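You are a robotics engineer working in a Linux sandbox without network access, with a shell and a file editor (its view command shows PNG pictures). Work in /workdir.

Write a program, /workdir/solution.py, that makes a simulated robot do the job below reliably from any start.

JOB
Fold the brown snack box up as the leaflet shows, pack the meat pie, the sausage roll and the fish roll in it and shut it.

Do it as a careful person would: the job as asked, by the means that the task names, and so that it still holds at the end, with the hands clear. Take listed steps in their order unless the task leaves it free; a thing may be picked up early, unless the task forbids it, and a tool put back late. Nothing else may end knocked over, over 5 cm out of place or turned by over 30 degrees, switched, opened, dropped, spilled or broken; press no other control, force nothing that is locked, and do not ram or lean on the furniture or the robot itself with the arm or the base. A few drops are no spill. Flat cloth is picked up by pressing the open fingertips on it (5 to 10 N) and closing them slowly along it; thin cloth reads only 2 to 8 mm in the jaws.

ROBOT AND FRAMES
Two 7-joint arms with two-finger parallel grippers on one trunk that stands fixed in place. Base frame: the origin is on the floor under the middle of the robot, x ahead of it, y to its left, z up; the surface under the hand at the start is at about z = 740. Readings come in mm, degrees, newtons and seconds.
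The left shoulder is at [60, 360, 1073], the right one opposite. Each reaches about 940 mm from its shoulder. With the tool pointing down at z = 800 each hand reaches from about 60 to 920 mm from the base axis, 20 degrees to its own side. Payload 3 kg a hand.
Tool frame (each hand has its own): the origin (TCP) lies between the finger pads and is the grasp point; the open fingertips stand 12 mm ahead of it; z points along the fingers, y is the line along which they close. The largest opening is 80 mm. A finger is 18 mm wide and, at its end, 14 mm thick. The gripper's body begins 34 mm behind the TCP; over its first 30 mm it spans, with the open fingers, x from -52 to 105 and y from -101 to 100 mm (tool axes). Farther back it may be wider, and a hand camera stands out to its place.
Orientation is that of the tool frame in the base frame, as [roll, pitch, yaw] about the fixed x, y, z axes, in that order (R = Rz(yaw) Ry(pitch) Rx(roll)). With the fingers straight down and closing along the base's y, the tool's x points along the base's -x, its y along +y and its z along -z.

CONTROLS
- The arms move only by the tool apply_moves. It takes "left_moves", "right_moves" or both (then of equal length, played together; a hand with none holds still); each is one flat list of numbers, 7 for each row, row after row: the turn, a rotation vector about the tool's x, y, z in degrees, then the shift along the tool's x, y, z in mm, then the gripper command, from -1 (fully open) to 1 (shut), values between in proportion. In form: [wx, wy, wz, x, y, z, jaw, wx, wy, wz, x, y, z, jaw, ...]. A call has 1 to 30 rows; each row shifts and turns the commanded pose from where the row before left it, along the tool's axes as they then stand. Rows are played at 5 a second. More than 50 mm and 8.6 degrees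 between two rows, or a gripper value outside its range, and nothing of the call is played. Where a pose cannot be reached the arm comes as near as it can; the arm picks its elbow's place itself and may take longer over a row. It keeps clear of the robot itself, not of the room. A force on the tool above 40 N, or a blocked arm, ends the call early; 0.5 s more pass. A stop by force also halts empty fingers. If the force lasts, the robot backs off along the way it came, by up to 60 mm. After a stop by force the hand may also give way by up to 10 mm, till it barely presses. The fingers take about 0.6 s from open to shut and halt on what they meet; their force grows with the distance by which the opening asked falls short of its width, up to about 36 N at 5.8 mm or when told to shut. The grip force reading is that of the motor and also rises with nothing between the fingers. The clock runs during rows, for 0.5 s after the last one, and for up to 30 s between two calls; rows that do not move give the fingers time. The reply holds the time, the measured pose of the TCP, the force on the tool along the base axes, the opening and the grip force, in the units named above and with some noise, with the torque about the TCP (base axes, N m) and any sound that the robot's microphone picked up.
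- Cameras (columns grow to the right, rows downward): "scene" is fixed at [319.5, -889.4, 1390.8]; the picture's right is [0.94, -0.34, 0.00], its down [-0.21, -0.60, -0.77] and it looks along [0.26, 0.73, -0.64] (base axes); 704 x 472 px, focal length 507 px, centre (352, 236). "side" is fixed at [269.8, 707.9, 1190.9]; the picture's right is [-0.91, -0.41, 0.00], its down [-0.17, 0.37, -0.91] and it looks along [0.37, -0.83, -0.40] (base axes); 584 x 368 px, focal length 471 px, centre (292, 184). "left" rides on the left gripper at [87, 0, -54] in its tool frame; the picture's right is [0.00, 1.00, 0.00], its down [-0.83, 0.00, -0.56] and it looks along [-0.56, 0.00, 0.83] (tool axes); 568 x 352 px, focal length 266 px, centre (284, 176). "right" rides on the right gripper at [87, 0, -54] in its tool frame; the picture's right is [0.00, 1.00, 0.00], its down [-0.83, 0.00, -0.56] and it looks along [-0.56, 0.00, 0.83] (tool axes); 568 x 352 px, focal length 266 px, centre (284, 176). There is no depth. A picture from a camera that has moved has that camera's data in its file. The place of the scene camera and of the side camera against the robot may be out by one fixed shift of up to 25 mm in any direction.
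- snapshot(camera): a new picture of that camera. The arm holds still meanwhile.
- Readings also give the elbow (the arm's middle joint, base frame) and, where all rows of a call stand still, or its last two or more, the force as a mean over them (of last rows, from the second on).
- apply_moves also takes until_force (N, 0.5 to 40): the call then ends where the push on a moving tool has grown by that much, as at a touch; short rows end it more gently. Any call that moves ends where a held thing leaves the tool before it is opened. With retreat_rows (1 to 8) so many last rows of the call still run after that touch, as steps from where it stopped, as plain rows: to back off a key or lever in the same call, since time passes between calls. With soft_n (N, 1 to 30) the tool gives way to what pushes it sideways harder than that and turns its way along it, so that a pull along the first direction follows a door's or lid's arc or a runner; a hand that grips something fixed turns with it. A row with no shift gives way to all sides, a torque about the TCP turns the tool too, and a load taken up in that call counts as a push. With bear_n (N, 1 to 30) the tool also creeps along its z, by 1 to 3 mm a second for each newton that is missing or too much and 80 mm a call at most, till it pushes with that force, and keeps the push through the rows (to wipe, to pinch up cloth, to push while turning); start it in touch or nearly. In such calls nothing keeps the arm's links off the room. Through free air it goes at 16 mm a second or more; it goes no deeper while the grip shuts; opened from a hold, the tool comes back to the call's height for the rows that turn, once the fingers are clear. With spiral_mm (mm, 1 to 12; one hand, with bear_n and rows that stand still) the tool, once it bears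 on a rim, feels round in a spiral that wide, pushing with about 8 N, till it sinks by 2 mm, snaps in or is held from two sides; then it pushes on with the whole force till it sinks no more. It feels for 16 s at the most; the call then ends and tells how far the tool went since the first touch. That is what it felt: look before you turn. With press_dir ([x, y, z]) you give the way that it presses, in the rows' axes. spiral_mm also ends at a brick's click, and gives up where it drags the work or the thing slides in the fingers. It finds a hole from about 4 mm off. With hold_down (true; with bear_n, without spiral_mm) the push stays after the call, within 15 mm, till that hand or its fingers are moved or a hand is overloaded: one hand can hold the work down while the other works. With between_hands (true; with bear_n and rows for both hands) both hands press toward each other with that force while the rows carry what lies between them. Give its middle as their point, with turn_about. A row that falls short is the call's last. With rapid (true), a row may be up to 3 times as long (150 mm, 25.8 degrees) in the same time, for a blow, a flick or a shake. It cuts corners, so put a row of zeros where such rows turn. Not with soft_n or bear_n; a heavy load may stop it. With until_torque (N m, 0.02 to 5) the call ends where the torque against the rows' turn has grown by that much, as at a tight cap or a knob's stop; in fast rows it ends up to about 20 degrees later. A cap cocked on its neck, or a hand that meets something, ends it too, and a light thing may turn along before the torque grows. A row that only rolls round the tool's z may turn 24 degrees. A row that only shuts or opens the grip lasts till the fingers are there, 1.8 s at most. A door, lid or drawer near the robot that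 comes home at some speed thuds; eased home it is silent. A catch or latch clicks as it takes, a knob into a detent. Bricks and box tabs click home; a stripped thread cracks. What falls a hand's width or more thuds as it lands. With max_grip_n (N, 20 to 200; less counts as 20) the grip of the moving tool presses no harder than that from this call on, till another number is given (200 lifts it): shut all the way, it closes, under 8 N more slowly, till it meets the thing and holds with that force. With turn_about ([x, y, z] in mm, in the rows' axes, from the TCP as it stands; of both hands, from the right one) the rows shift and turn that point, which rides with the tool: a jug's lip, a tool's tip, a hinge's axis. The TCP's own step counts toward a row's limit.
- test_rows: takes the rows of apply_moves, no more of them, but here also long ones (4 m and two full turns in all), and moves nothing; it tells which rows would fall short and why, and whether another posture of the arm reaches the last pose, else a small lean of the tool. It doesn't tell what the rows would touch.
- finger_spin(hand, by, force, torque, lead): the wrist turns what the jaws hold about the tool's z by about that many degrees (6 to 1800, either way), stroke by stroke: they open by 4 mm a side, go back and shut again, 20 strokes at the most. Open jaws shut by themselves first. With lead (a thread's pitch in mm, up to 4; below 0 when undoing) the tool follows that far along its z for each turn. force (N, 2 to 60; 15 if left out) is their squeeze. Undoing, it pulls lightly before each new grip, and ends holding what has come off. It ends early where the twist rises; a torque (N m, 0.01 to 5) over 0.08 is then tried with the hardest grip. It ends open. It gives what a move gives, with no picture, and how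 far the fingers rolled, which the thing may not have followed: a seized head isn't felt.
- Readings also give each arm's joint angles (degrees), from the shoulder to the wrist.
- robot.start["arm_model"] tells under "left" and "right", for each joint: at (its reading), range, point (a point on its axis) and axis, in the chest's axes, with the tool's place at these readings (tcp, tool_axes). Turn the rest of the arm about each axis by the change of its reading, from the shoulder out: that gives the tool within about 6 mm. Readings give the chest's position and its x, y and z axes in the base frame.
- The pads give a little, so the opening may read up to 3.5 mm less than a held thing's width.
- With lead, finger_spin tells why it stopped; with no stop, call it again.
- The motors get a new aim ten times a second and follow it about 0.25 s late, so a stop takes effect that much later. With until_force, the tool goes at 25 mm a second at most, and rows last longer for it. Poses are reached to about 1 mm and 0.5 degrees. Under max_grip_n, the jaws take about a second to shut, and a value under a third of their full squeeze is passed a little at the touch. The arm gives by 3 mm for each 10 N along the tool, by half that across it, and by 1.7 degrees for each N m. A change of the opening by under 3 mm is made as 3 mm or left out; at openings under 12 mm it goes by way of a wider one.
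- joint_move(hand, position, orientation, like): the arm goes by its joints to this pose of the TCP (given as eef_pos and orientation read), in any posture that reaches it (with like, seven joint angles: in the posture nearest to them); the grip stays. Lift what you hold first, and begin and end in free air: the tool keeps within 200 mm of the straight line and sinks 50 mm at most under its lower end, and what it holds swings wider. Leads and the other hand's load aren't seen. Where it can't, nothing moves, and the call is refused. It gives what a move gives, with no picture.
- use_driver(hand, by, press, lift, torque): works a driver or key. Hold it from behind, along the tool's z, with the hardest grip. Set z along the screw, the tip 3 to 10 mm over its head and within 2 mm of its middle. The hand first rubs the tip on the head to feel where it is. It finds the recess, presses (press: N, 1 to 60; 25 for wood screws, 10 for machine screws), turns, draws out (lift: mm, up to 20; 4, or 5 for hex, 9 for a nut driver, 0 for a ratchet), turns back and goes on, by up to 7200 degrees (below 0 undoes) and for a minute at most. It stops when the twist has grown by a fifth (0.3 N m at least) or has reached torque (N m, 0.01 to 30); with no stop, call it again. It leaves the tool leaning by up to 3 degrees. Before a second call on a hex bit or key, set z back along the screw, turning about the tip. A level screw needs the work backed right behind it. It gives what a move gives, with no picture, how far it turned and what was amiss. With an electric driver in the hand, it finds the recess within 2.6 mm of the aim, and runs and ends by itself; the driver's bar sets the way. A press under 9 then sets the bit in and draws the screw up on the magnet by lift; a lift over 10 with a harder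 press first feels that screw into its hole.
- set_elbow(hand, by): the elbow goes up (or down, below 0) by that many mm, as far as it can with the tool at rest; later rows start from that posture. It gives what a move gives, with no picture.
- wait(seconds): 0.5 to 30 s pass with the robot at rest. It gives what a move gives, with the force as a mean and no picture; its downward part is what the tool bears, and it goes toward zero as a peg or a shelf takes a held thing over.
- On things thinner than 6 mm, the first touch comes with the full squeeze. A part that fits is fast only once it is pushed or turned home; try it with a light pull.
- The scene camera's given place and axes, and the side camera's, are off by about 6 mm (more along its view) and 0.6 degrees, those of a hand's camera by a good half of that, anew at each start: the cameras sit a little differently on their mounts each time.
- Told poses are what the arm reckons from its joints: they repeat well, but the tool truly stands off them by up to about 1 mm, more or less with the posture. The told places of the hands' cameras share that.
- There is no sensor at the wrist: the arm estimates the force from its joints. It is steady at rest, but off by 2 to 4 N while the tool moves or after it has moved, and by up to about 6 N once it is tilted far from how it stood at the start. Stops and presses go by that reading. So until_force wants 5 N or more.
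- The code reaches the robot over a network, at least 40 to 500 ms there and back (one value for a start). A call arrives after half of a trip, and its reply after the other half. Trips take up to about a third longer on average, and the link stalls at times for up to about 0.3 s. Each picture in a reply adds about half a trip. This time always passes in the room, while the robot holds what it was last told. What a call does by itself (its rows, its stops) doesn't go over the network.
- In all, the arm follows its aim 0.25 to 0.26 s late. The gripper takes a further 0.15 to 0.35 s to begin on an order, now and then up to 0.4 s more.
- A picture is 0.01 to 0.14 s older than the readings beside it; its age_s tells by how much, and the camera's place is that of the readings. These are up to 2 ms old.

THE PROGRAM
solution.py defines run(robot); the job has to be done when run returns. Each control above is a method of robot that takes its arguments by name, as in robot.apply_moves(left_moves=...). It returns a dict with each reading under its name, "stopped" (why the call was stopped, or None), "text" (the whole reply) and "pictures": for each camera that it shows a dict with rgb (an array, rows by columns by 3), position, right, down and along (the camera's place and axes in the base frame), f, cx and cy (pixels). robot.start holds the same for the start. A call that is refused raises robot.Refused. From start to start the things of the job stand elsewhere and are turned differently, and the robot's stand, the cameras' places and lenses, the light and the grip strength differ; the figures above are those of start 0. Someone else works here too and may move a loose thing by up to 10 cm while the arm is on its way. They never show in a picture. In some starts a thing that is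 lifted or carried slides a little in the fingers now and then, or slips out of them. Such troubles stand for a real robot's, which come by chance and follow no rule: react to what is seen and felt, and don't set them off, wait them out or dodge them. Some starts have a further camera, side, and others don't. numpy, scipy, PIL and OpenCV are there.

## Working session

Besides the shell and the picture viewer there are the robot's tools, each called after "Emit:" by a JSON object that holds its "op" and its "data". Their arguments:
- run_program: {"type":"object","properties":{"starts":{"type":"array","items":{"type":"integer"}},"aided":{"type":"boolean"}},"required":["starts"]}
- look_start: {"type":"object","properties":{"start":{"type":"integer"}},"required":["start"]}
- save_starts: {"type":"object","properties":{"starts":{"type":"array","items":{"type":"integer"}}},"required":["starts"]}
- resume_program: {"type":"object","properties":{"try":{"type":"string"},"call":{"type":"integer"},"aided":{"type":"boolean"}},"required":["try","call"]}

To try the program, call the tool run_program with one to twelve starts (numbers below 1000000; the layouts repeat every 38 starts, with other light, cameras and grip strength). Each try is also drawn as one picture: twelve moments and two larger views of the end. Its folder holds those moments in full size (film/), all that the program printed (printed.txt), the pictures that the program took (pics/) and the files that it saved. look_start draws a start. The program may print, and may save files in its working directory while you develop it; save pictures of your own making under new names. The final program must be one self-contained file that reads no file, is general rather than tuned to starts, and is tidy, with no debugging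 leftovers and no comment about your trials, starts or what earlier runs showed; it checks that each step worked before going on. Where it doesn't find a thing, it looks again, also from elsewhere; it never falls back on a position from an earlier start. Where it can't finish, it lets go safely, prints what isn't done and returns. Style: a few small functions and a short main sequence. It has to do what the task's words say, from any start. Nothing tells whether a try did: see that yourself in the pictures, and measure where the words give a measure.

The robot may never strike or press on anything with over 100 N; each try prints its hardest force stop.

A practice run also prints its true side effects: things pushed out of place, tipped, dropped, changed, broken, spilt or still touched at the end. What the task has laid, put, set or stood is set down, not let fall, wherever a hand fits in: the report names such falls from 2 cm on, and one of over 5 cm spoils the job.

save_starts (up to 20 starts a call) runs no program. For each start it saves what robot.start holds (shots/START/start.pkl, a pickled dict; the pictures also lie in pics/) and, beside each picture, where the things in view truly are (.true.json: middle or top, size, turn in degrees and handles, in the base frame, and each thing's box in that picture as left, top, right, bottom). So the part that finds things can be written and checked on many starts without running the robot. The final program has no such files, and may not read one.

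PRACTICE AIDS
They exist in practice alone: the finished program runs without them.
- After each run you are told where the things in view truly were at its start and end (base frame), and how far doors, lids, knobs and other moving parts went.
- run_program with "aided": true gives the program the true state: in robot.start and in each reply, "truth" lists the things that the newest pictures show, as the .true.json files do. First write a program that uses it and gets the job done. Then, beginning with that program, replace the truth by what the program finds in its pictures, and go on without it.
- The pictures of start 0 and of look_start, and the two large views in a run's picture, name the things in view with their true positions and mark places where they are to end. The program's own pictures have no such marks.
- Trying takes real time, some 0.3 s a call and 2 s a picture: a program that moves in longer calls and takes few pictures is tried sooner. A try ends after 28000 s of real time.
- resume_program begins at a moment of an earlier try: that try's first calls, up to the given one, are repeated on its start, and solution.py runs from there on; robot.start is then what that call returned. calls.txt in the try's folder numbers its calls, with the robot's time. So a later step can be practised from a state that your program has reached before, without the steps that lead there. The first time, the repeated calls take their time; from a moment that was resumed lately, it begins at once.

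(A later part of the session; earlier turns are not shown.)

Emit:
{"op": "run_program", "data": {"starts": [18,34,35,22,27], "aided": true}}

```text
start 18: the program ran to its end; ended at 156 s after 81 calls; force stops 0; side effects: none; picture: runs/085_start18/film.png
truly, at the start (base frame, mm): brown snack box middle [546.0, -108.0, 741.0], turned 180.0 degrees; meat pie middle [449.0, 214.0, 753.0], turned 61.0 degrees; brown snack box inside top [546.0, -110.0, 743.0], turned 180.0 degrees; sausage roll middle [597.0, 192.0, 753.0], turned 77.0 degrees; fish roll middle [654.0, 291.0, 752.0], turned 3.0 degrees; brown snack box right side middle [428.0, -107.0, 741.0], turned to 0.0 degrees (shut 90.0, open 0.0); brown snack box front wall middle [547.0, 15.0, 741.0], turned to -0.0 degrees (shut 90.0, open 0.0); brown snack box right front ear middle [429.0, 15.0, 741.0], turned to -0.0 degrees (shut 90.0, open 0.0); brown snack box back wall middle [545.0, -231.0, 741.0], turned to -0.0 degrees (shut 90.0, open 0.0); brown snack box inner wall middle [547.0, 75.0, 741.0], turned to -0.0 degrees (shut 90.0, open 0.0); brown snack box wall top middle [547.0, 45.0, 741.0], turned to -0.0 degrees (shut 90.0, open 0.0); brown snack box left side middle [664.0, -109.0, 741.0], turned to 0.0 degrees (shut 90.0, open 0.0); brown snack box right back ear middle [427.0, -230.0, 741.0], turned to 0.0 degrees (shut 90.0, open 0.0); brown snack box left front ear middle [665.0, 14.0, 741.0], turned to -0.0 degrees (shut 90.0, open 0.0); brown snack box left back ear middle [663.0, -231.0, 741.0], turned to 0.0 degrees (shut 90.0, open 0.0); brown snack box lid middle [544.0, -349.0, 741.0], turned to 0.0 degrees (shut 90.0, open 0.0)
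truly, at the end (base frame, mm): brown snack box middle [503.0, -103.0, 742.0], turned 179.0 degrees; meat pie middle [448.0, 339.0, 753.0], turned 90.0 degrees; brown snack box inside top [503.0, -105.0, 743.0], turned 179.0 degrees; sausage roll middle [533.0, 262.0, 753.0], turned 90.0 degrees; fish roll middle [654.0, 291.0, 752.0], turned 3.0 degrees; brown snack box right front ear middle [404.0, 21.0, 767.0], turned to -11.3 degrees (shut 90.0, open 0.0); brown snack box right side middle [408.0, -101.0, 768.0], turned to 82.2 degrees (shut 90.0, open 0.0); brown snack box inner wall middle [506.0, 78.0, 751.0], turned to 0.1 degrees (shut 90.0, open 0.0); brown snack box wall top middle [505.0, 50.0, 742.0], turned to 16.4 degrees (shut 90.0, open 0.0); brown snack box front wall middle [505.0, 20.0, 742.0], turned to -0.4 degrees (shut 90.0, open 0.0); brown snack box lid middle [498.0, -344.0, 741.0], turned to 0.2 degrees (shut 90.0, open 0.0); brown snack box lid flap middle [496.0, -458.0, 742.0], turned to 0.2 degrees (shut 90.0, open 0.0); brown snack box left lid wing middle [606.0, -350.0, 742.0], turned to 1.3 degrees (shut 90.0, open 0.0); brown snack box right lid wing middle [390.0, -346.0, 742.0], turned to 0.0 degrees (shut 90.0, open 0.0); brown snack box back wall middle [501.0, -226.0, 742.0], turned to -0.2 degrees (shut 90.0, open 0.0); brown snack box right back ear middle [400.0, -223.0, 767.0], turned to -11.2 degrees (shut 90.0, open 0.0)
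truly, parts that move: brown snack box right side turns from 90 (shut) to 0 (open) degrees: 0 at the start, 0 to 146.2 on the way, 82.2 at the end; brown snack box front wall turns from 90 (shut) to 0 (open) degrees: -0 at the start, -1.5 to 1 on the way, -0.4 at the end; brown snack box right front ear turns from 90 (shut) to 0 (open) degrees: -0 at the start, -27.5 to 1.3 on the way, -11.3 at the end; brown snack box back wall turns from 90 (shut) to 0 (open) degrees: -0 at the start, -2.8 to 7.6 on the way, -0.2 at the end; brown snack box inner wall turns from 90 (shut) to 0 (open) degrees: -0 at the start, -0 to 11.3 on the way, 0.1 at the end; brown snack box wall top turns from 90 (shut) to 0 (open) degrees: -0 at the start, -0.1 to 37.3 on the way, 16.4 at the end; brown snack box left side turns from 90 (shut) to 0 (open) degrees: 0 at the start, 0 to 25.5 on the way, 8.6 at the end; brown snack box right back ear turns from 90 (shut) to 0 (open) degrees: 0 at the start, -27.4 to 0 on the way, -11.2 at the end
Could not fold up the far side: hand out of reach, approached as far as the arm can: row 12 (row 12: the arm would meet the other arm; short by 10.0 mm and 2.0 degrees).

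start 34: the program ran to its end; ended at 154 s after 74 calls; force stops 0; side effects: none; picture: runs/085_start34/film.png
truly, at the start (base frame, mm): brown snack box middle [677.0, -123.0, 741.0], turned -164.0 degrees; meat pie middle [612.0, 270.0, 753.0], turned 49.0 degrees; brown snack box inside top [677.0, -125.0, 743.0], turned -164.0 degrees; sausage roll middle [723.0, 307.0, 753.0], turned 81.0 degrees; fish roll middle [796.0, 133.0, 752.0], turned 22.0 degrees; brown snack box right side middle [563.0, -156.0, 741.0], turned to 0.0 degrees (shut 90.0, open 0.0); brown snack box right back ear middle [597.0, -274.0, 741.0], turned to 0.0 degrees (shut 90.0, open 0.0); brown snack box right front ear middle [530.0, -38.0, 741.0], turned to -0.0 degrees (shut 90.0, open 0.0); brown snack box back wall middle [711.0, -242.0, 741.0], turned to -0.0 degrees (shut 90.0, open 0.0); brown snack box front wall middle [643.0, -5.0, 741.0], turned to -0.0 degrees (shut 90.0, open 0.0); brown snack box right lid wing middle [640.0, -388.0, 741.0], turned to 0.0 degrees (shut 90.0, open 0.0); brown snack box wall top middle [635.0, 24.0, 741.0], turned to -0.0 degrees (shut 90.0, open 0.0); brown snack box inner wall middle [626.0, 52.0, 741.0], turned to -0.0 degrees (shut 90.0, open 0.0); brown snack box lid middle [743.0, -355.0, 741.0], turned to 0.0 degrees (shut 90.0, open 0.0); brown snack box left side middle [790.0, -91.0, 741.0], turned to 0.0 degrees (shut 90.0, open 0.0); brown snack box left back ear middle [824.0, -209.0, 741.0], turned to 0.0 degrees (shut 90.0, open 0.0)
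truly, at the end (base frame, mm): brown snack box middle [589.0, -157.0, 742.0], turned 179.0 degrees; meat pie middle [612.0, 270.0, 753.0], turned 49.0 degrees; brown snack box inside top [589.0, -159.0, 743.0], turned 179.0 degrees; sausage roll middle [723.0, 307.0, 753.0], turned 81.0 degrees; fish roll middle [808.0, 251.0, 752.0], turned 90.0 degrees; brown snack box right front ear middle [492.0, -33.0, 767.0], turned to -10.2 degrees (shut 90.0, open 0.0); brown snack box inner wall middle [593.0, 24.0, 750.0], turned to -0.5 degrees (shut 90.0, open 0.0); brown snack box right side middle [494.0, -155.0, 768.0], turned to 83.3 degrees (shut 90.0, open 0.0); brown snack box wall top middle [592.0, -4.0, 742.0], turned to 14.7 degrees (shut 90.0, open 0.0); brown snack box front wall middle [591.0, -34.0, 742.0], turned to -0.2 degrees (shut 90.0, open 0.0); brown snack box lid middle [583.0, -399.0, 741.0], turned to 0.0 degrees (shut 90.0, open 0.0); brown snack box lid flap middle [581.0, -512.0, 742.0], turned to 0.6 degrees (shut 90.0, open 0.0); brown snack box left lid wing middle [691.0, -405.0, 742.0], turned to 0.9 degrees (shut 90.0, open 0.0); brown snack box right lid wing middle [476.0, -400.0, 741.0], turned to -0.0 degrees (shut 90.0, open 0.0); brown snack box back wall middle [586.0, -281.0, 742.0], turned to -0.0 degrees (shut 90.0, open 0.0); brown snack box right back ear middle [486.0, -277.0, 767.0], turned to -10.0 degrees (shut 90.0, open 0.0)
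truly, parts that move: brown snack box right side turns from 90 (shut) to 0 (open) degrees: 0 at the start, 0 to 145.6 on the way, 83.3 at the end; brown snack box right back ear turns from 90 (shut) to 0 (open) degrees: 0 at the start, -25.5 to 0 on the way, -10 at the end; brown snack box right front ear turns from 90 (shut) to 0 (open) degrees: -0 at the start, -25.6 to 0.3 on the way, -10.2 at the end; brown snack box back wall turns from 90 (shut) to 0 (open) degrees: -0 at the start, -2.8 to 3.1 on the way, -0 at the end; brown snack box front wall turns from 90 (shut) to 0 (open) degrees: -0 at the start, -0.2 to 1 on the way, -0.2 at the end; brown snack box right lid wing turns from 90 (shut) to 0 (open) degrees: 0 at the start, 0 to 0 on the way, -0 at the end; brown snack box wall top turns from 90 (shut) to 0 (open) degrees: -0 at the start, -0 to 38.2 on the way, 14.7 at the end; brown snack box inner wall turns from 90 (shut) to 0 (open) degrees: -0 at the start, -0.5 to 8.6 on the way, -0.5 at the end
Could not fold up the far side: hand out of reach, approached as far as the arm can: row 6 (row 6: the arm would meet the other arm; short by 4.0 mm and 1.0 degrees).

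start 35: the program ran to its end; ended at 183 s after 99 calls; force stops 0; side effects: none; picture: runs/085_start35/film.png
truly, at the start (base frame, mm): brown snack box middle [633.0, -260.0, 741.0], turned 147.0 degrees; meat pie middle [568.0, 111.0, 753.0], turned -79.0 degrees; brown snack box inside top [632.0, -262.0, 743.0], turned 147.0 degrees; sausage roll middle [712.0, 93.0, 753.0], turned 25.0 degrees; fish roll middle [839.0, 12.0, 752.0], turned 145.0 degrees; brown snack box back wall middle [565.0, -363.0, 741.0], turned to -0.0 degrees (shut 90.0, open 0.0); brown snack box left side middle [731.0, -325.0, 741.0], turned to -0.0 degrees (shut 90.0, open 0.0); brown snack box left back ear middle [663.0, -428.0, 741.0], turned to 0.0 degrees (shut 90.0, open 0.0); brown snack box right side middle [534.0, -195.0, 741.0], turned to 0.0 degrees (shut 90.0, open 0.0); brown snack box right back ear middle [467.0, -297.0, 741.0], turned to 0.0 degrees (shut 90.0, open 0.0); brown snack box front wall middle [701.0, -157.0, 741.0], turned to -0.0 degrees (shut 90.0, open 0.0); brown snack box lid middle [499.0, -461.0, 741.0], turned to 0.0 degrees (shut 90.0, open 0.0); brown snack box left front ear middle [799.0, -223.0, 741.0], turned to -0.0 degrees (shut 90.0, open 0.0); brown snack box wall top middle [717.0, -132.0, 741.0], turned to -0.0 degrees (shut 90.0, open 0.0); brown snack box left lid wing middle [588.0, -524.0, 741.0], turned to 0.0 degrees (shut 90.0, open 0.0); brown snack box right front ear middle [602.0, -93.0, 741.0], turned to -0.0 degrees (shut 90.0, open 0.0)
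truly, at the end (base frame, mm): brown snack box middle [553.0, -220.0, 742.0], turned 170.0 degrees; meat pie middle [568.0, 250.0, 753.0], turned -90.0 degrees; brown snack box inside top [553.0, -221.0, 743.0], turned 170.0 degrees; sausage roll middle [712.0, 251.0, 753.0], turned 90.0 degrees; fish roll middle [808.0, 254.0, 752.0], turned 90.0 degrees; brown snack box right front ear middle [459.0, -78.0, 742.0], turned to 0.0 degrees (shut 90.0, open 0.0); brown snack box wall top middle [581.0, -69.0, 742.0], turned to -0.1 degrees (shut 90.0, open 0.0); brown snack box front wall middle [575.0, -98.0, 742.0], turned to 0.0 degrees (shut 90.0, open 0.0); brown snack box inner wall middle [586.0, -40.0, 742.0], turned to 0.1 degrees (shut 90.0, open 0.0); brown snack box lid middle [509.0, -457.0, 742.0], turned to -0.0 degrees (shut 90.0, open 0.0); brown snack box lid flap middle [489.0, -568.0, 742.0], turned to 0.0 degrees (shut 90.0, open 0.0); brown snack box right side middle [437.0, -198.0, 741.0], turned to 0.0 degrees (shut 90.0, open 0.0); brown snack box left lid wing middle [615.0, -480.0, 742.0], turned to -0.0 degrees (shut 90.0, open 0.0); brown snack box right lid wing middle [403.0, -441.0, 741.0], turned to -0.0 degrees (shut 90.0, open 0.0); brown snack box back wall middle [531.0, -341.0, 742.0], turned to 0.0 degrees (shut 90.0, open 0.0); brown snack box left front ear middle [691.0, -120.0, 742.0], turned to 0.0 degrees (shut 90.0, open 0.0)
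truly, parts that move: brown snack box back wall turns from 90 (shut) to 0 (open) degrees: -0 at the start, -0 to -0 on the way, 0 at the end; brown snack box left side turns from 90 (shut) to 0 (open) degrees: -0 at the start, -0 to -0 on the way, 0 at the end; brown snack box left back ear turns from 90 (shut) to 0 (open) degrees: 0 at the start, 0 to 0 on the way, 0 at the end; brown snack box right side turns from 90 (shut) to 0 (open) degrees: 0 at the start, 0 to 0 on the way, 0 at the end; brown snack box right back ear turns from 90 (shut) to 0 (open) degrees: 0 at the start, 0 to 0 on the way, 0 at the end; brown snack box front wall turns from 90 (shut) to 0 (open) degrees: -0 at the start, -0 to -0 on the way, 0 at the end; brown snack box lid turns from 90 (shut) to 0 (open) degrees: 0 at the start, 0 to 0 on the way, -0 at the end; brown snack box left front ear turns from 90 (shut) to 0 (open) degrees: -0 at the start, -0 to -0 on the way, 0 at the end
Could not lay the card along the edge: the card does not lie along the edge.

start 22: the program ran to its end; ended at 86 s after 48 calls; force stops 0; side effects: none; picture: runs/085_start22/film.png
truly, at the start (base frame, mm): brown snack box middle [562.0, -247.0, 741.0], turned 180.0 degrees; meat pie middle [485.0, 56.0, 753.0], turned -116.0 degrees; brown snack box inside top [562.0, -249.0, 743.0], turned 180.0 degrees; sausage roll middle [729.0, 5.0, 753.0], turned 107.0 degrees; fish roll middle [621.0, 63.0, 752.0], turned -106.0 degrees; brown snack box back wall middle [562.0, -371.0, 741.0], turned to -0.0 degrees (shut 90.0, open 0.0); brown snack box right side middle [444.0, -247.0, 741.0], turned to 0.0 degrees (shut 90.0, open 0.0); brown snack box right back ear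 middle [444.0, -370.0, 741.0], turned to 0.0 degrees (shut 90.0, open 0.0); brown snack box left side middle [681.0, -248.0, 741.0], turned to 0.0 degrees (shut 90.0, open 0.0); brown snack box left back ear middle [680.0, -370.0, 741.0], turned to 0.0 degrees (shut 90.0, open 0.0); brown snack box inner wall middle [563.0, -65.0, 741.0], turned to -0.0 degrees (shut 90.0, open 0.0); brown snack box lid middle [562.0, -489.0, 741.0], turned to 0.0 degrees (shut 90.0, open 0.0); brown snack box front wall middle [563.0, -124.0, 741.0], turned to -0.0 degrees (shut 90.0, open 0.0); brown snack box wall top middle [563.0, -94.0, 741.0], turned to -0.0 degrees (shut 90.0, open 0.0); brown snack box right lid wing middle [454.0, -492.0, 741.0], turned to 0.0 degrees (shut 90.0, open 0.0); brown snack box right front ear middle [445.0, -124.0, 741.0], turned to -0.0 degrees (shut 90.0, open 0.0)
truly, at the end (base frame, mm): brown snack box middle [562.0, -247.0, 741.0], turned 180.0 degrees; meat pie middle [485.0, 144.0, 753.0], turned -106.0 degrees; brown snack box inside top [562.0, -249.0, 743.0], turned 180.0 degrees; sausage roll middle [729.0, 5.0, 753.0], turned 107.0 degrees; fish roll middle [783.0, 131.0, 752.0], turned -90.0 degrees; brown snack box right front ear middle [445.0, -124.0, 741.0], turned to -0.0 degrees (shut 90.0, open 0.0); brown snack box wall top middle [563.0, -94.0, 741.0], turned to -0.0 degrees (shut 90.0, open 0.0); brown snack box front wall middle [563.0, -124.0, 741.0], turned to -0.0 degrees (shut 90.0, open 0.0); brown snack box inner wall middle [563.0, -65.0, 741.0], turned to -0.0 degrees (shut 90.0, open 0.0); brown snack box lid middle [562.0, -489.0, 741.0], turned to 0.0 degrees (shut 90.0, open 0.0); brown snack box lid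 flap middle [562.0, -602.0, 741.0], turned to 0.0 degrees (shut 90.0, open 0.0); brown snack box right side middle [444.0, -247.0, 741.0], turned to 0.0 degrees (shut 90.0, open 0.0); brown snack box left lid wing middle [670.0, -492.0, 741.0], turned to 0.0 degrees (shut 90.0, open 0.0); brown snack box right lid wing middle [454.0, -492.0, 741.0], turned to 0.0 degrees (shut 90.0, open 0.0); brown snack box back wall middle [562.0, -371.0, 741.0], turned to -0.0 degrees (shut 90.0, open 0.0); brown snack box left front ear middle [681.0, -125.0, 741.0], turned to -0.0 degrees (shut 90.0, open 0.0)
truly, parts that move: brown snack box back wall turns from 90 (shut) to 0 (open) degrees: -0 at the start, -0 to -0 on the way, -0 at the end; brown snack box right side turns from 90 (shut) to 0 (open) degrees: 0 at the start, 0 to 0 on the way, 0 at the end; brown snack box right back ear turns from 90 (shut) to 0 (open) degrees: 0 at the start, 0 to 0 on the way, 0 at the end; brown snack box left side turns from 90 (shut) to 0 (open) degrees: 0 at the start, 0 to 0 on the way, 0 at the end; brown snack box left back ear turns from 90 (shut) to 0 (open) degrees: 0 at the start, 0 to 0 on the way, 0 at the end; brown snack box inner wall turns from 90 (shut) to 0 (open) degrees: -0 at the start, -0 to -0 on the way, -0 at the end; brown snack box lid turns from 90 (shut) to 0 (open) degrees: 0 at the start, 0 to 0 on the way, 0 at the end; brown snack box front wall turns from 90 (shut) to 0 (open) degrees: -0 at the start, -0 to -0 on the way, -0 at the end
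Could not clear the table: the meat pie is not in the fingers.

start 27: the program ran to its end; ended at 120 s after 54 calls; force stops 0; side effects: none; picture: runs/085_start27/film.png
truly, at the start (base frame, mm): brown snack box middle [569.0, -95.0, 741.0], turned -150.0 degrees; meat pie middle [422.0, 224.0, 753.0], turned 30.0 degrees; brown snack box inside top [570.0, -96.0, 743.0], turned -150.0 degrees; sausage roll middle [735.0, 234.0, 753.0], turned 107.0 degrees; fish roll middle [578.0, 320.0, 752.0], turned 176.0 degrees; brown snack box left back ear middle [732.0, -143.0, 741.0], turned to 0.0 degrees (shut 90.0, open 0.0); brown snack box left side middle [672.0, -36.0, 741.0], turned to 0.0 degrees (shut 90.0, open 0.0); brown snack box back wall middle [630.0, -202.0, 741.0], turned to -0.0 degrees (shut 90.0, open 0.0); brown snack box left lid wing middle [784.0, -254.0, 741.0], turned to 0.0 degrees (shut 90.0, open 0.0); brown snack box lid middle [688.0, -304.0, 741.0], turned to 0.0 degrees (shut 90.0, open 0.0); leaflet middle [941.0, -103.0, 873.0], turned -83.0 degrees; brown snack box left front ear middle [611.0, 70.0, 741.0], turned to -0.0 degrees (shut 90.0, open 0.0); brown snack box right back ear middle [527.0, -260.0, 741.0], turned to 0.0 degrees (shut 90.0, open 0.0); brown snack box right side middle [466.0, -153.0, 741.0], turned to 0.0 degrees (shut 90.0, open 0.0); brown snack box front wall middle [508.0, 13.0, 741.0], turned to -0.0 degrees (shut 90.0, open 0.0); brown snack box wall top middle [493.0, 38.0, 741.0], turned to -0.0 degrees (shut 90.0, open 0.0)
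truly, at the end (base frame, mm): brown snack box middle [499.0, -101.0, 742.0], turned -179.0 degrees; meat pie middle [422.0, 224.0, 753.0], turned 30.0 degrees; brown snack box inside top [499.0, -103.0, 743.0], turned -179.0 degrees; sausage roll middle [735.0, 234.0, 753.0], turned 107.0 degrees; fish roll middle [578.0, 320.0, 752.0], turned 176.0 degrees; brown snack box right front ear middle [391.0, 17.0, 767.0], turned to -24.5 degrees (shut 90.0, open 0.0); brown snack box inner wall middle [497.0, 80.0, 750.0], turned to -0.3 degrees (shut 90.0, open 0.0); brown snack box right side middle [404.0, -103.0, 768.0], turned to 83.8 degrees (shut 90.0, open 0.0); brown snack box wall top middle [497.0, 52.0, 742.0], turned to 16.3 degrees (shut 90.0, open 0.0); brown snack box front wall middle [497.0, 22.0, 742.0], turned to -0.2 degrees (shut 90.0, open 0.0); brown snack box lid middle [501.0, -343.0, 742.0], turned to 0.2 degrees (shut 90.0, open 0.0); brown snack box lid flap middle [503.0, -456.0, 742.0], turned to 0.2 degrees (shut 90.0, open 0.0); brown snack box left lid wing middle [609.0, -345.0, 742.0], turned to 1.3 degrees (shut 90.0, open 0.0); brown snack box right lid wing middle [394.0, -347.0, 742.0], turned to -0.0 degrees (shut 90.0, open 0.0); brown snack box back wall middle [500.0, -225.0, 742.0], turned to -0.2 degrees (shut 90.0, open 0.0); brown snack box right back ear middle [394.0, -223.0, 767.0], turned to -23.9 degrees (shut 90.0, open 0.0)
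truly, parts that move: brown snack box left back ear turns from 90 (shut) to 0 (open) degrees: 0 at the start, 0 to 0.5 on the way, 0.5 at the end; brown snack box left side turns from 90 (shut) to 0 (open) degrees: 0 at the start, 0 to 19.9 on the way, 5.9 at the end; brown snack box back wall turns from 90 (shut) to 0 (open) degrees: -0 at the start, -2.9 to 6 on the way, -0.2 at the end; brown snack box left lid wing turns from 90 (shut) to 0 (open) degrees: 0 at the start, 0 to 1.8 on the way, 1.3 at the end; brown snack box lid turns from 90 (shut) to 0 (open) degrees: 0 at the start, -1.6 to 2.1 on the way, 0.2 at the end; brown snack box left front ear turns from 90 (shut) to 0 (open) degrees: -0 at the start, -0 to 1.4 on the way, 1.1 at the end; brown snack box right back ear turns from 90 (shut) to 0 (open) degrees: 0 at the start, -50.6 to 0 on the way, -23.9 at the end; brown snack box right side turns from 90 (shut) to 0 (open) degrees: 0 at the start, 0 to 152.6 on the way, 83.8 at the end
Could not fold up the far side: hand out of reach, approached as far as the arm can: row 10 (row 10: the arm would meet the other arm; short by 6.0 mm and 1.0 degrees).
```

```bash
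cd /workdir; cat > dev/lg.sh <<'EOF'
#!/bin/bash
# lg.sh RUN [from-pattern] [width]
for d in /workdir/runs/$1*; do echo "== $(basename $d)"; sed -n "/${2:-.}/,\$p" $d/log.txt | grep -v "^    hold\|  edge " | sed 's/(the readings are from after the stop)//; s/; the commanded pose is now the measured one//; s/  */ /g' | cut -c1-${3:-260}; done
EOF
chmod +x dev/lg.sh; dev/lg.sh 085 "clear the"
```

```text
== 085_start18
[20] clear the table
 [29] sight z=150 meat pie [447. 212.6 62. ] off [2. 2.1 0.4] err [-2.2 1.1] 1
 [32] sight z=42 meat pie [446.5 211.6 61.2] off [1.1 0.1 0.8] err [-3.3 1.1] 0
 [51] sight z=150 sausage roll [596.9 193.8 76.6] off [1.7 1.2 0.4] err [1.8 0.5] -0
 [54] sight z=42 sausage roll [598. 198.5 76.8] off [4.8 0.1 0.2] err [6.6 0.5] -0
[70] lay the card along the edge
 [85] look [ 486. -106.1 0.2] err [-0.1 -0.4 0.1] n=254 q [25, 0, 15, 135, 0, 46, -51] [1, -3, -5, 132, 0, 50, -93]
[85] fold up the near side
 [99.8] L[ 515.8 -31. -0.1 -179.8 -12. -0. 0. ] e[3.5 1.2 5.1] F[ 4.4 0.1 12.2] 0.0/20.3 R[ 396.5 -101.4 39.6 0.2 0.1 -25. 0. ] e[-1.7 0.4 2.2] F[-4.5 -1.9 -2. ] 0.0/20.4
 [106.5] L[ 515.8 -31. -0.1 -179.8 -12. -0. 0. ] e[3.4 1.3 5.1] F[ 4.6 0. 11.4] 0.0/19.8 R[ 425.9 -101.3 15. 0.2 0.1 -25. 0. ] e[-0.6 1. 6.1] F[-1.7 -1.2 9.5] 0.0/20.2
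 [107.3] L[ 515.8 -31. -0.1 -179.8 -12. -0. 0. ] e[3.4 1.3 5.1] F[ 4.6 0. 11.5] 0.0/20.7 R[ 425.9 -101.3 15. 0.2 0.1 -25. 0. ] e[-0.5 1. 6. ] F[-1.8 -1.1 9.4] 0.0/20.0
 [110.5] L[ 515.8 -31. -0.1 -179.8 -12. -0. 0. ] e[3.3 1.2 5.1] F[ 4. 0.5 11.8] 0.0/20.4 R[ 351.3 -101.5 86.2 0.2 0.1 -25. 0. ] e[-0.9 0.8 1. ] F[ 1.6 -0.4 -2.9] 0.0/20.2
 [115] look [ 490.4 -106.2 1.5] err [-0.2 0. 0.2] n=289 ns=83/84 nfe=-11/-11 nbe=-12/-11 q [26, -8, 18, 144, 3, 44, -48] [11, -12, -14, 143, -4, 49, -91]
[115] loosen the crease of the inner wall
 [128.7] L[521.2 51.7 -1.5 -88.5 0. 0. 0. ] e[0.5 0.5 5.1] F[-3.1 2.6 16.9] 0.0/18.1 R[396. -73. 178.1 91.5 -13.6 -0.4 0. ] e[-0.4 -0.2 1.1] F[ 2.6 0.3 -7.8] 2.7/26.0
 [138] look [ 487.6 -104.9 1.9] err [-0.5 -0.1 0. ] n=267 iw=19/17 ns=83/84 nfe=-11/-11 nbe=-13/-11 q [26, -8, 19, 143, 3, 44, -47] [14, -11, -17, 141, -4, 49, -92]
[138] fold up the far side
 [148.5] L[468.8 -35.4 156.6 -88.1 -0.8 24.6 0. ] e[-33.6 1.2 -26.6] F[-9.3 5.9 -1.8] 2.7/26.2 R[ 598. -176.2 2.6 181.9 -0.7 20. 0. ] e[ 3.1 -1. 6. ] F[ 3.9 -1.2 9. ] 0.0/19.7 left hand out of reach, approached as far as the arm can: row 12 (row 12: the arm wo
 FAILED hand out of reach, approached as far as the arm can: row 12 (row 12: the arm would meet the other arm; short by 10.0 mm and 2.0 degrees)
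 [152.7] L[447.6 -34.1 168. -88.7 -0.2 18.1 24. ] e[ 3.2 -0.7 0.3] F[ 0.2 -0.9 -2. ] 23.6/0.0 R[ 614.3 -176.8 130. 181.8 -0.6 19.2 24. ] e[-2.1 0.7 -5.1] F[ 0.1 -1.7 1.1] 24.0/0.0
 [156] look [ 501.7 -102.8 -0.8] err [-0.9 0.1 0.1] n=302 iw=18/16 ns=82/82 nfe=-11/-11 nbe=-11/-11 fs=10/? ffe=2/? q [14, -9, 31, 144, 6, 43, -48] [13, -10, -16, 141, -4, 50, -92]
== 085_start22
[24] clear the table
 [35] sight z=150 fish roll [623.1 63.3 73.5] off [3.5 0.3 0.3] err [ 0.8 -1.9] -1
 [38] sight z=42 fish roll [624.3 66.3 73.5] off [3.2 0.4 0. ] err [ 4.1 -2.3] -0
 [60] sight z=150 meat pie [484.8 52.9 63.4] off [2.4 4.9 0.3] err [-2.9 -1.2] -1
 [64] sight z=42 meat pie [484.1 50.9 64.1] off [2.1 0.2 0.8] err [-5. -1.5] 0
 [73.2] L[484. 252. 35.5 90. 0. 0. 50. ] e[ -0.6 -64.6 -0.4] F[0.3 0.4 0.3] 49.9/0.0 R[ 569. -504. 220. 90. 0. 0. 80.] e[ 0.1 -0.3 0.1] F[-0.5 0.2 1.8] 80.0/0.0 stopped in row 10 (left hand): the held thing left the tool
 FAILED the meat pie is not in the fingers
 [85] look [ 562.5 -250. -0.1] err [ 0.1 -2.6 0.1] n=392 q [28, 18, 22, 111, -8, 52, -36] [-23, 5, 5, 123, 0, 52, -108]
== 085_start27
[19] clear the table
[25] lay the card along the edge
 [49] look [ 490.6 -105.4 0.1] err [ 1.2 -1.4 -0. ] n=265 q [-38, 26, 87, 131, -33, 53, 10] [-3, 24, 7, 96, -3, 60, -115]
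[49] fold up the near side
 [75.8] L[ 520.5 -30.4 -0.1 -179.9 -12. -0. 0. ] e[1.9 0.9 5. ] F[ 2.3 2. 14.1] 0.0/29.8 R[ 356. -100.7 86.2 0.1 0. -25. 0. ] e[0.8 0.8 0.9] F[ 1.7 -0.4 -0.3] 0.0/26.9
 [80] look [ 493.3 -105.4 1.3] err [ 1.4 -1.7 -0. ] n=280 ns=87/87 nfe=-22/-24 nbe=-25/-24 q [-57, 34, 102, 141, -42, 55, -16] [28, -13, -31, 142, -8, 50, -87]
[80] loosen the crease of the inner wall
 [86.7] L[524.8 52.3 -1.5 -88.7 0. 0. 0. ] e[-0.2 0.8 5.2] F[-4. 3.6 16.3] 0.0/26.2 R[ 401.1 -165.4 35. 91.3 20. 0.4 0. ] e[0.4 1.1 1. ] F[1.6 0. 0.3] 2.6/39.1
 [93.3] L[524.8 52.3 -1.5 -88.7 0. 0. 0. ] e[1. 1. 5.4] F[-1.1 3.8 16.3] 0.0/27.3 R[399. -71.8 178.1 91.3 -13.6 -0.3 0. ] e[0.7 0.1 0.2] F[ 0.3 -1.9 -1.9] 2.6/39.3
 [102] look [ 492.7 -105.7 1.2] err [ 1.4 -1.7 -0.2] n=270 iw=16/16 ns=87/87 nfe=-22/-25 nbe=-25/-24 q [-58, 32, 103, 141, -39, 54, -16] [30, -12, -33, 140, -8, 50, -88]
[102] fold up the far side
 [112.2] L[474.8 -36. 156.6 -88.8 -0.5 24.6 0. ] e[-44. 1.4 -38.3] F[-8.9 6. 0.5] 2.5/39.2 R[ 602.3 -178.4 2.6 181.2 -0.4 20. 0. ] e[ 3. -0.1 6.3] F[ 4.6 -0.8 10.5] 0.0/30.7 left hand out of reach, approached as far as the arm can: row 10 (row 10: the arm woul
 FAILED hand out of reach, approached as far as the arm can: row 10 (row 10: the arm would meet the other arm; short by 6.0 mm and 1.0 degrees)
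 [115.2] L[440.8 -34.6 157. -89.2 0.1 14.5 24. ] e[ 3.5 -0.7 1.1] F[-0.7 0.5 0.1] 24.4/0.0 R[ 618.7 -178.3 46.6 181.1 -0.3 19.6 24. ] e[-2.5 1.1 -5.8] F[0.9 0.6 0.9] 24.0/0.1
 [116.4] L[440.8 -34.6 157. -89.2 0.1 14.5 24. ] e[ 3.2 -0.9 0.3] F[-0.3 1.5 -0.4] 24.4/0.0 R[ 618.7 -178.3 130. 181.1 -0.3 19.6 24. ] e[-1.5 0.5 -6.4] F[ 1.1 1.2 -0.3] 24.0/0.0
 [120] look [ 500. -103. 0.6] err [ 1.2 -1.7 0. ] n=291 iw=15/16 ns=84/84 nfe=-23/-24 nbe=-25/-24 fs=7/? q [-59, 29, 103, 141, -37, 52, -17] [36, -12, -38, 141, -10, 49, -87]
== 085_start34
[20] clear the table
 [30] sight z=150 fish roll [797.3 132.5 22.3] off [1.4 0.5 0.1] err [ 1. -1.] 0
 [33] sight z=42 fish roll [799.6 133.5 21.9] off [2.5 0. 0.4] err [ 3.5 -0.9] -0
[51] lay the card along the edge
 [70] look [ 638.4 -118.7 0.2] err [ 0.1 -1.3 -0.1] n=245 q [-7, 22, 48, 112, -21, 54, -23] [-8, 33, 8, 81, -5, 66, -106]
[70] fold up the near side
 [94.0] L[ 668.1 -43.5 -0.1 -179.8 -12. -0. 0. ] e[1.7 1.1 5. ] F[3.8 0. 8.3] 0.0/26.8 R[ 578.3 -113.9 15. 0.2 0.1 -25. 0. ] e[0.3 0.7 6.7] F[-1. 1.2 13.6] 0.0/26.5
 [94.9] L[ 668.1 -43.5 -0.1 -179.8 -12. -0. 0. ] e[1.7 1.1 5. ] F[3.7 0.1 8.3] 0.0/26.4 R[ 578.3 -113.9 15. 0.2 0.1 -25. 0. ] e[0.4 0.7 6.6] F[-1. 1.2 13.3] 0.0/26.3
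 [103] look [ 645.5 -120.3 2.7] err [ 0.1 -2.6 -0. ] n=274 ns=83/83 nfe=-10/-10 nbe=-10/-10 q [-16, 19, 53, 118, -20, 52, -42] [47, 21, -55, 112, 20, 58, -107]
[103] loosen the crease of the inner wall
 [114] look [ 588. -162.1 -0.3] err [-0.1 -2.8 -0.2] n=202 ns=83/83 nfe=-10/-10 nbe=-10/-10 q [-13, 17, 56, 121, -19, 50, -36] [51, 12, -62, 122, 13, 53, -108]
 [127.5] L[623.8 -5.3 -1.5 -90.3 0. 0. 0. ] e[0.7 2.6 5.2] F[-0.4 4.9 13.5] 0.0/26.8 R[ 494.7 -126. 178.1 89.7 -13.6 0.1 0. ] e[-0.8 0.4 1.4] F[ 1.8 -0.5 -1.8] 2.6/33.6
 [137] look [ 586.2 -162.3 -0.3] err [-0.4 -2.6 0. ] n=201 iw=16/14 ns=83/83 nfe=-10/-10 nbe=-10/-10 q [-14, 17, 57, 121, -19, 50, -36] [50, 10, -60, 122, 11, 53, -106]
[137] fold up the far side
 [146.4] L[570.1 -92.2 156.6 -90.3 0.1 24.6 0. ] e[-63. 2.4 -67.8] F[-5.5 2.6 0.6] 2.3/34.1 R[ 693.8 -237.8 2.6 179.7 0.1 20. 0. ] e[ 1.5 -0.1 5.2] F[ 2.4 -0.5 9.3] 0.0/26.0 left hand out of reach, approached as far as the arm can: row 6 (row 6: the arm would 
 FAILED hand out of reach, approached as far as the arm can: row 6 (row 6: the arm would meet the other arm; short by 4.0 mm and 1.0 degrees)
 [148.9] L[512.1 -89.8 128.5 -90.6 0.1 7.1 24. ] e[ 1. -1.4 0.9] F[-1.7 -0.7 1.5] 24.4/0.1 R[ 708.7 -237.9 45.5 179.5 -0. 19.6 24. ] e[-1.7 -0.9 -5.6] F[ 2.5 1.1 -0.9] 24.1/0.0
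 [154] look [ 588.5 -160. -1.3] err [-0.4 -2.8 -0.1] n=201 iw=15/14 ns=83/83 nfe=-10/-10 nbe=-10/-10 q [-15, 18, 58, 121, -20, 51, -36] [49, 10, -59, 123, 11, 52, -107]
== 085_start35
[21] clear the table
 [30] sight z=150 meat pie [567.3 111.4 -78.9] off [1. 2.9 1. ] err [-0.6 -0.6] 0
 [34] sight z=42 meat pie [566.8 113.1 -78.2] off [1.8 0.2 0.7] err [-2.3 -0.8] 1
 [54] sight z=150 sausage roll [712.9 93.5 25.3] off [1.4 0.2 0.6] err [1.1 0. ] 0
 [58] sight z=42 sausage roll [717.6 95.7 25.2] off [5.1 0.1 0.1] err [6.2 0.1] 0
 [62.0] L[712.9 93.5 2.5 25.3 0. 0. 35. ] e[ 0.1 -0.9 -0.5] F[ 0.1 -0.4 -0.3] 35.0/1.3 R[ 570. -510. 220. 90. 0. 0. 80.] e[0. 0.8 0. ] F[-0.9 0.1 -0.6] 80.0/0.0 stopped in row 1 (left hand): the held thing left the tool
 [80] sight z=150 fish roll [840.1 9.4 -34.6] off [1.9 1.5 0.9] err [ 2.4 -1.5] 0
 [84] sight z=47 fish roll [846.8 5.4 -34.5] off [7.8 0.4 0. ] err [10.2 -1.1] 0
[102] lay the card along the edge
 [122] look [ 560.5 -238.1 -15. ] err [-0.6 -1.8 -0. ] n=210 q [7, 45, 44, 79, -32, 69, -70] [-4, -11, -14, 141, -4, 49, -72]
 [142] look [ 552.9 -225.4 -11.3] err [-1. -1.4 -0. ] n=222 q [2, 25, 46, 109, -22, 55, -46] [-9, -8, -10, 138, -2, 49, -93]
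 [160] look [ 552.4 -221.1 -10.4] err [-0.8 -1.2 0.1] n=222 q [3, 20, 44, 114, -18, 53, -45] [-9, -7, -8, 137, -2, 49, -95]
 [178] look [ 552.2 -221.2 -10.3] err [-1. -1.3 0.2] n=223 q [5, 18, 42, 115, -16, 52, -45] [-10, -6, -7, 137, -1, 50, -96]
 FAILED the card does not lie along the edge
 [182] look [ 552.2 -220.9 -10.3] err [-1. -1. 0.2] n=221 q [5, 18, 42, 115, -16, 52, -45] [-10, -6, -7, 136, -1, 50, -96]
```

```bash
cd /workdir; grep -h "hold meat" runs/085*/log.txt; ls -d runs/0[5-8]* | tr '\n' ' '; grep -l -i "pie" runs/0[5-7]*/printed.txt; ls dev
```

```text
    hold meat pie 50.8 2.2 [447.  212.6   2.5  62.    0.    0.   50. ]
    hold meat pie 50.8 2.0 [447.  212.6  35.5  62.    0.    0.   50. ]
    hold meat pie 50.8 2.0 [448.  336.   35.5  90.    0.    0.   50. ]
    hold meat pie 50.5 2.6 [484.8  52.9   2.5  63.4   0.    0.   50. ]
    hold meat pie 50.5 2.0 [484.8  52.9  35.5  63.4   0.    0.   50. ]
    hold meat pie 49.9 0.0 [484.  252.   35.5  90.    0.    0.   50. ]
    hold meat pie 50.6 2.2 [567.3 111.4   2.5 -78.9   0.    0.   50. ]
    hold meat pie 50.6 2.2 [567.3 111.4  35.5 -78.9   0.    0.   50. ]
    hold meat pie 50.6 2.0 [568.  252.   35.5 -90.    0.    0.   50. ]
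runs/050_start18 runs/051_start18 runs/052_start18 runs/053_start18 runs/054_start18 runs/055_start18 runs/056_start18 runs/057_start18 runs/058_start18 runs/059_start18 runs/060_start18 runs/061_start18 runs/062_start18 runs/063_start18 runs/064_start18 runs/065_start18 runs/066_start18 runs/067_start18 runs/068_start18 runs/069_start18 runs/070_start18 runs/071_start18 runs/072_start18 runs/073_start18 runs/074_start18 runs/075_start18 runs/076_start18 runs/077_start18 runs/078_start18 runs/079_start18 runs/080_start18 runs/081_start10 runs/081_start16 runs/081_start22 runs/081_start27 runs/081_start28 runs/081_start34 runs/081_start35 runs/081_start5 runs/082_start18 runs/082_start22 runs/082_start27 runs/082_start34 runs/082_start35 runs/083_start27 runs/084_start27 runs/085_start18 runs/085_start22 runs/085_start27 runs/085_start34 runs/085_start35 runs/072_start18/printed.txt
runs/073_start18/printed.txt
runs/074_start18/printed.txt
runs/076_start18/printed.txt
runs/078_start18/printed.txt
e1.py
e10.py
e11.py
e12.py
e13.py
e14.py
e15.py
e16.py
e17.py
e18.py
e19.py
e2.py
e20.py
e21.py
e22.py
e23.py
e24.py
e25.py
e26.py
e27.py
e28.py
e29.py
e3.py
e30.py
e31.py
e32.py
e4.py
e5.py
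e6.py
e7.py
e8.py
e9.py
ed.py
edge.py
edge2.py
edges.txt
handprof.py
kin.py
l002.png
l004.png
l007.png
l009.png
l011.png
l014.png
l016.png
l018.png
l021.png
lay.py
lg.sh
lib0.py
lib1.py
lib2.py
m_a.png
m_b.png
m_c.png
mock.py
mont.py
o014.png
o016.png
o018.png
o021.png
off.py
ortho.py
summ.py
t.png
t1.py
t2.png
tv1.py
tv2.py
x1.py
```

```bash
cd /workdir; for r in 072 073 074 075 076; do echo == $r; cut -c1-170 runs/${r}_start18/printed.txt | grep -v "^$" | head -28; done | head -130
```

```text
== 072
fish roll [654.0, 291.0, 752.0] 3.0
sausage roll [597.0, 192.0, 753.0] 77.0
meat pie [449.0, 214.0, 753.0] 61.0
swing left 3.3s [-35.8  30.7  44.5 115.2 -29.7  46.   29.1] [266.2, 437.0, 1314.9] [ 0.3 -0.2 -0.3] clock: 555.3
[557.0]  L p[149.8 320.9  19.7] e[ 5.6  0.1 11.7] F[-1.4 -1.6 -1.1] op 47.9 0.0 R p[  40.8 -437.4  229.8] e[-0.2 -0.2  0. ] F[ 0.4 -0.8 -1. ] op 0.0 20.5 stopped in row 5
== 073
swing left 3.3s [-35.9  30.6  44.7 115.3 -29.8  46.1  29.2] [264.9, 437.0, 1315.0] [0.2 0.4 0.3] clock: 555.3
fish roll 140 [654.0, 291.0, 752.0] 3.0
fish roll 80 [654.0, 291.0, 752.0] 3.0
fish roll 45 [682.0, 343.0, 752.0] -1.0
fish roll 39.0 38.9 0.0 [0.3, -0.1, 0.5] clock: 562.2
fish roll 35.9 36.0 0.1 [0.3, -0.1, 0.5] clock: 563.5
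fish roll 32.8 33.0 0.0 [0.3, -0.1, 0.4] clock: 564.7
fish roll 29.7 29.9 0.0 [0.3, -0.1, 0.4] clock: 565.9
fish roll 26.6 27.0 0.0 [0.3, -0.1, 0.4] clock: 567.1
fish roll 23.5 24.0 0.0 [0.3, -0.1, 0.4] clock: 568.4
fish roll 20.4 20.1 0.1 [0.3, -0.1, 0.4] clock: 569.6
fish roll 17.3 17.0 0.0 [0.3, -0.2, 0.4] clock: 570.9
before [0.3, -0.2, 0.5] 17.0 0.0
[692.0, 362.0, 752.0]
after [0.4, 0.9, -1.6] 17.0 0.1
swing left 3.0s [-30.6  26.   48.6 123.4 -29.5  42.5 -65.4] [253.0, 401.9, 1333.0] [-0.3 -0.4 -0.1] clock: 582.1
sausage roll 140 [597.0, 192.0, 753.0] 77.0
sausage roll 80 [597.0, 192.0, 753.0] 77.0
sausage roll 45 [597.0, 192.0, 753.0] 77.0
sausage roll 47.0 46.9 0.1 [1.3, 0.8, 1.0] clock: 589.0
sausage roll 43.9 44.0 0.1 [1.3, 0.8, 1.0] clock: 590.2
sausage roll 40.8 41.0 0.1 [1.3, 0.8, 1.1] clock: 591.5
sausage roll 37.7 38.1 0.4 [1.4, 0.8, 1.1] clock: 592.7
[593.9]  L p[ 87.  221.8   7.8] e[-0.2  0.  -0.2] F[1.4 0.8 1.1] op 34.0 2.0 R p[  40.8 -437.2  230.3] e[0.1 0.1 0. ] F[ 0.3 -0.1 -0.9] op 0.0 20.1 stopped in row 3 (left
sausage roll 34.6 34.0 1.9 [1.4, 0.8, 1.2] clock: 594.8
[596.3]  L p[ 86.9 221.9   8. ] e[-0.3  0.1  0. ] F[0.7 1.3 0.6] op 26.4 11.8 R p[  40.8 -437.2  230.3] e[0.1 0.1 0. ] F[ 0.3 -0.3 -0.8] op 0.0 20.5 stopped in row 3 (lef
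sausage roll 31.5 29.1 17.7 [1.1, 1.1, -0.3] clock: 597.9
before [1.2, 0.8, 0.2] 31.6 1.3
== 074
swing left 1.5s [ 22.9  -3.   -2.5 153.6   0.   29.2 -98.7] [121.9, 338.0, 1393.0] [-0.5  0.8 -0.1] clock: 553.5
meat pie 45 [449.0, 214.0, 753.0] 61.0
meat pie ask 55.0 [561.1] 55.3/0.6 None | 55.3/0.6 | 55.3/0.8 | 55.3/1.1
   open ask 69.0 [565.7] 69.4/0.1 None | 69.4/0.1 | 69.4/0.2 | 69.4/0.1
meat pie ask 53.0 [570.5] 52.2/2.1 stopped in row 1 (left hand): the held thing left the tool; the commanded pose is now the measured one | 52.0/1.4 | 52.0/1.5 | 52.0/1.6
   open ask 69.0 [574.9] 69.0/0.1 None | 69.0/0.1 | 69.0/0.1 | 69.0/0.2
meat pie ask 51.0 [580.6] 51.2/0.1 stopped in row 1 (left hand): the held thing left the tool; the commanded pose is now the measured one | 51.5/1.0 | 44.2/6.7 | 51.3/1.2
   open ask 69.0 [585.2] 69.4/0.0 None | 69.4/0.0 | 69.4/0.0 | 69.4/0.1
meat pie ask 54.0 [589.9] 50.2/16.1 None | 54.1/0.4 | 54.1/0.2 | 54.1/0.5
   open ask 69.0 [594.5] 69.0/0.0 None | 69.0/0.1 | 69.0/0.0 | 69.0/0.1
meat pie ask 53.0 [599.7] 53.4/0.5 None | 53.2/0.9 | 53.2/0.7 | 53.4/0.5
   open ask 69.0 [604.3] 69.4/0.1 None | 69.4/0.0 | 69.4/0.1 | 69.4/0.0
swing left 3.8s [-35.9  30.6  44.6 115.3 -29.4  45.9  28.8] [264.9, 437.2, 1315.0] [0.4 0.3 0.2] clock: 613.7
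fish roll 45 [692.0, 362.0, 752.0] -1.0
fish roll ask 28.0 [621.9] 28.4/0.9 None | 28.4/0.7 | 28.4/1.0 | 28.4/1.0
   open ask 42.0 [626.4] 42.3/0.0 None | 42.3/0.0 | 42.3/0.1 | 42.3/0.0
fish roll ask 26.0 [631.1] 25.7/3.7 stopped in row 1 (left hand): the held thing left the tool; the commanded pose is now the measured one | 25.7/3.5 | 25.7/3.8 | 25.7/3.
   open ask 42.0 [635.6] 41.7/0.1 None | 41.7/0.1 | 41.7/0.1 | 41.7/0.0
fish roll ask 24.0 [640.2] 25.3/4.5 None | 25.3/4.0 | 25.3/4.2 | 25.3/3.9
   open ask 42.0 [644.8] 42.3/0.0 None | 42.3/0.1 | 42.3/0.1 | 42.3/0.0
fish roll ask 27.0 [649.5] 27.2/2.2 None | 27.0/2.4 | 27.0/2.5 | 27.0/2.3
   open ask 42.0 [653.9] 42.0/0.1 None | 42.0/0.1 | 42.0/0.1 | 42.0/0.0
fish roll ask 26.0 [659.0] 26.9/2.1 None | 26.9/1.9 | 26.9/2.3 | 26.9/2.5
   open ask 42.0 [664.0] 41.8/0.0 None | 41.8/0.1 | 41.8/0.0 | 41.8/0.0
== 075
dict_keys(['stopped', 'text', 'every row is in reach', 'truth', 'pictures'])
swing left 1.4s [ 22.5  -2.9  -1.9 153.5   0.3  29.2 -99. ] [121.9, 337.0, 1393.0] [0.2 0.  0.1] clock: 553.5
Traceback (most recent call last):
  File "solution.py", line 609, in run
    for g in (w-2, w-3, w-4, w-6): raw(b, 'left', g, n, 16)
                                   ~~~^^^^^^^^^^^^^^^^^^^^^
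  File "solution.py", line 596, in raw
    o += f" |{r['clock']-t0:.2f} {r[h+'_opening']}/{r[h+'_finger_force']}"
              ~^^^^^^^^^
KeyError: 'clock'
== 076
swing left 3.3s [-36.1  30.6  44.8 115.5 -30.2  45.7  29.5] [264.9, 438.0, 1315.0] [ 0.6  0.3 -0.1] clock: 555.3
[563.1]  L p[181.2 390.8   6.1] e[-1.  -1.   0.1] F[0.9 0.1 1.2] op 27.4 2.0 R p[  40.8 -437.2  230.3] e[-0.1  0.   0.1] F[ 0.5  0.  -0.8] op 0.0 20.6 stopped in row 1 (l
fish roll shut 27.4 2.0 [ 0.8 -0.8  0.9]
fish roll up 27.5 2.5 [ 0.4 -0.6 -1.8]
fish roll over 27.4 1.3 [ 1.  -0.4 -1.2]
[  1.2 -57.2  74. ] 0.0 0
fish roll down 27.4 1.1 [0.9 0.7 0.7]
[  1.2 -57.2  15. ] 0.0
swing left 2.3s [  8.9  -2.8  11.8 153.3   1.   29.5  81.1] [121.9, 333.1, 1393.0] [ 0.2  0.4 -0.3] clock: 579.3
[587.5]  L p[-61.  243.4   6.2] e[-0.2 -0.4  0.2] F[-0.2 -0.9  1.8] op 54.2 0.8 R p[  40.8 -437.2  230.3] e[-0.1 -0.2  0. ] F[ 0.2 -0.6 -0.2] op 0.0 20.6 stopped in row 1
meat pie shut 54.2 0.7 [ 0.2 -0.7  1.6]
meat pie up 54.1 0.2 [ 0.9 -0.3 -0.8]
meat pie over 54.1 0.1 [-0.3  1.  -0.7]
[-63.8 226.8  13. ] 72.0 0
meat pie down 54.1 0.0 [ 1.2 -0.3  1. ]
[-63.8 226.8  13. ] 72.0
swing left 2.3s [ 26.1  17.5  -8.8 124.5   4.3  38.4  91.4] [221.1, 294.9, 1350.1] [-0.2  0.8 -0.1] clock: 600.7
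sausage roll shut 35.4 1.3 [ 0.8 -0.1  1.4]
[608.6]  L p[ 87.2 221.2   6.9] e[ -0.   -0.6 -61.1] F[ 0.4 -0.3  0.3] op 35.2 1.4 R p[  40.9 -436.9  230.3] e[-0.1 -0.2  0. ] F[ 0.4 -1.3 -1.1] op 0.0 19.8 stopped in ro
sausage roll up 35.4 1.0 [ 0.7 -0.7 -1. ]
sausage roll over 35.2 1.4 [ 1.   0.9 -1.6]
[41.2 17.8 74. ] 90.0 0
sausage roll down 35.2 1.4 [-0.5  0.2  0.6]
[42.2 18.8 16. ] 90.0
frame [509.8 -29.8] 0.0
swing left 5.3s [ 26.3  18.8  -0.2 116.6  17.1  40.6 -76.5] [220.8, 280.9, 1346.0] [ 0.1 -0.1  0.3] clock: 624.6
swing right 4.0s [-16.2  -0.4   2.3 139.8  36.7  54.6  50.7] [137.9, -379.0, 1390.2] [-0.3 -0.2  0.2] clock: 632.1
up bw=85[-99  28] l=7[-98 146] lf=97[-73 234] rlw=92 llw=93 lbe=96 [1 0 1] 0 L [0. 1. 6.] R [ 1. -2.  0.]
```

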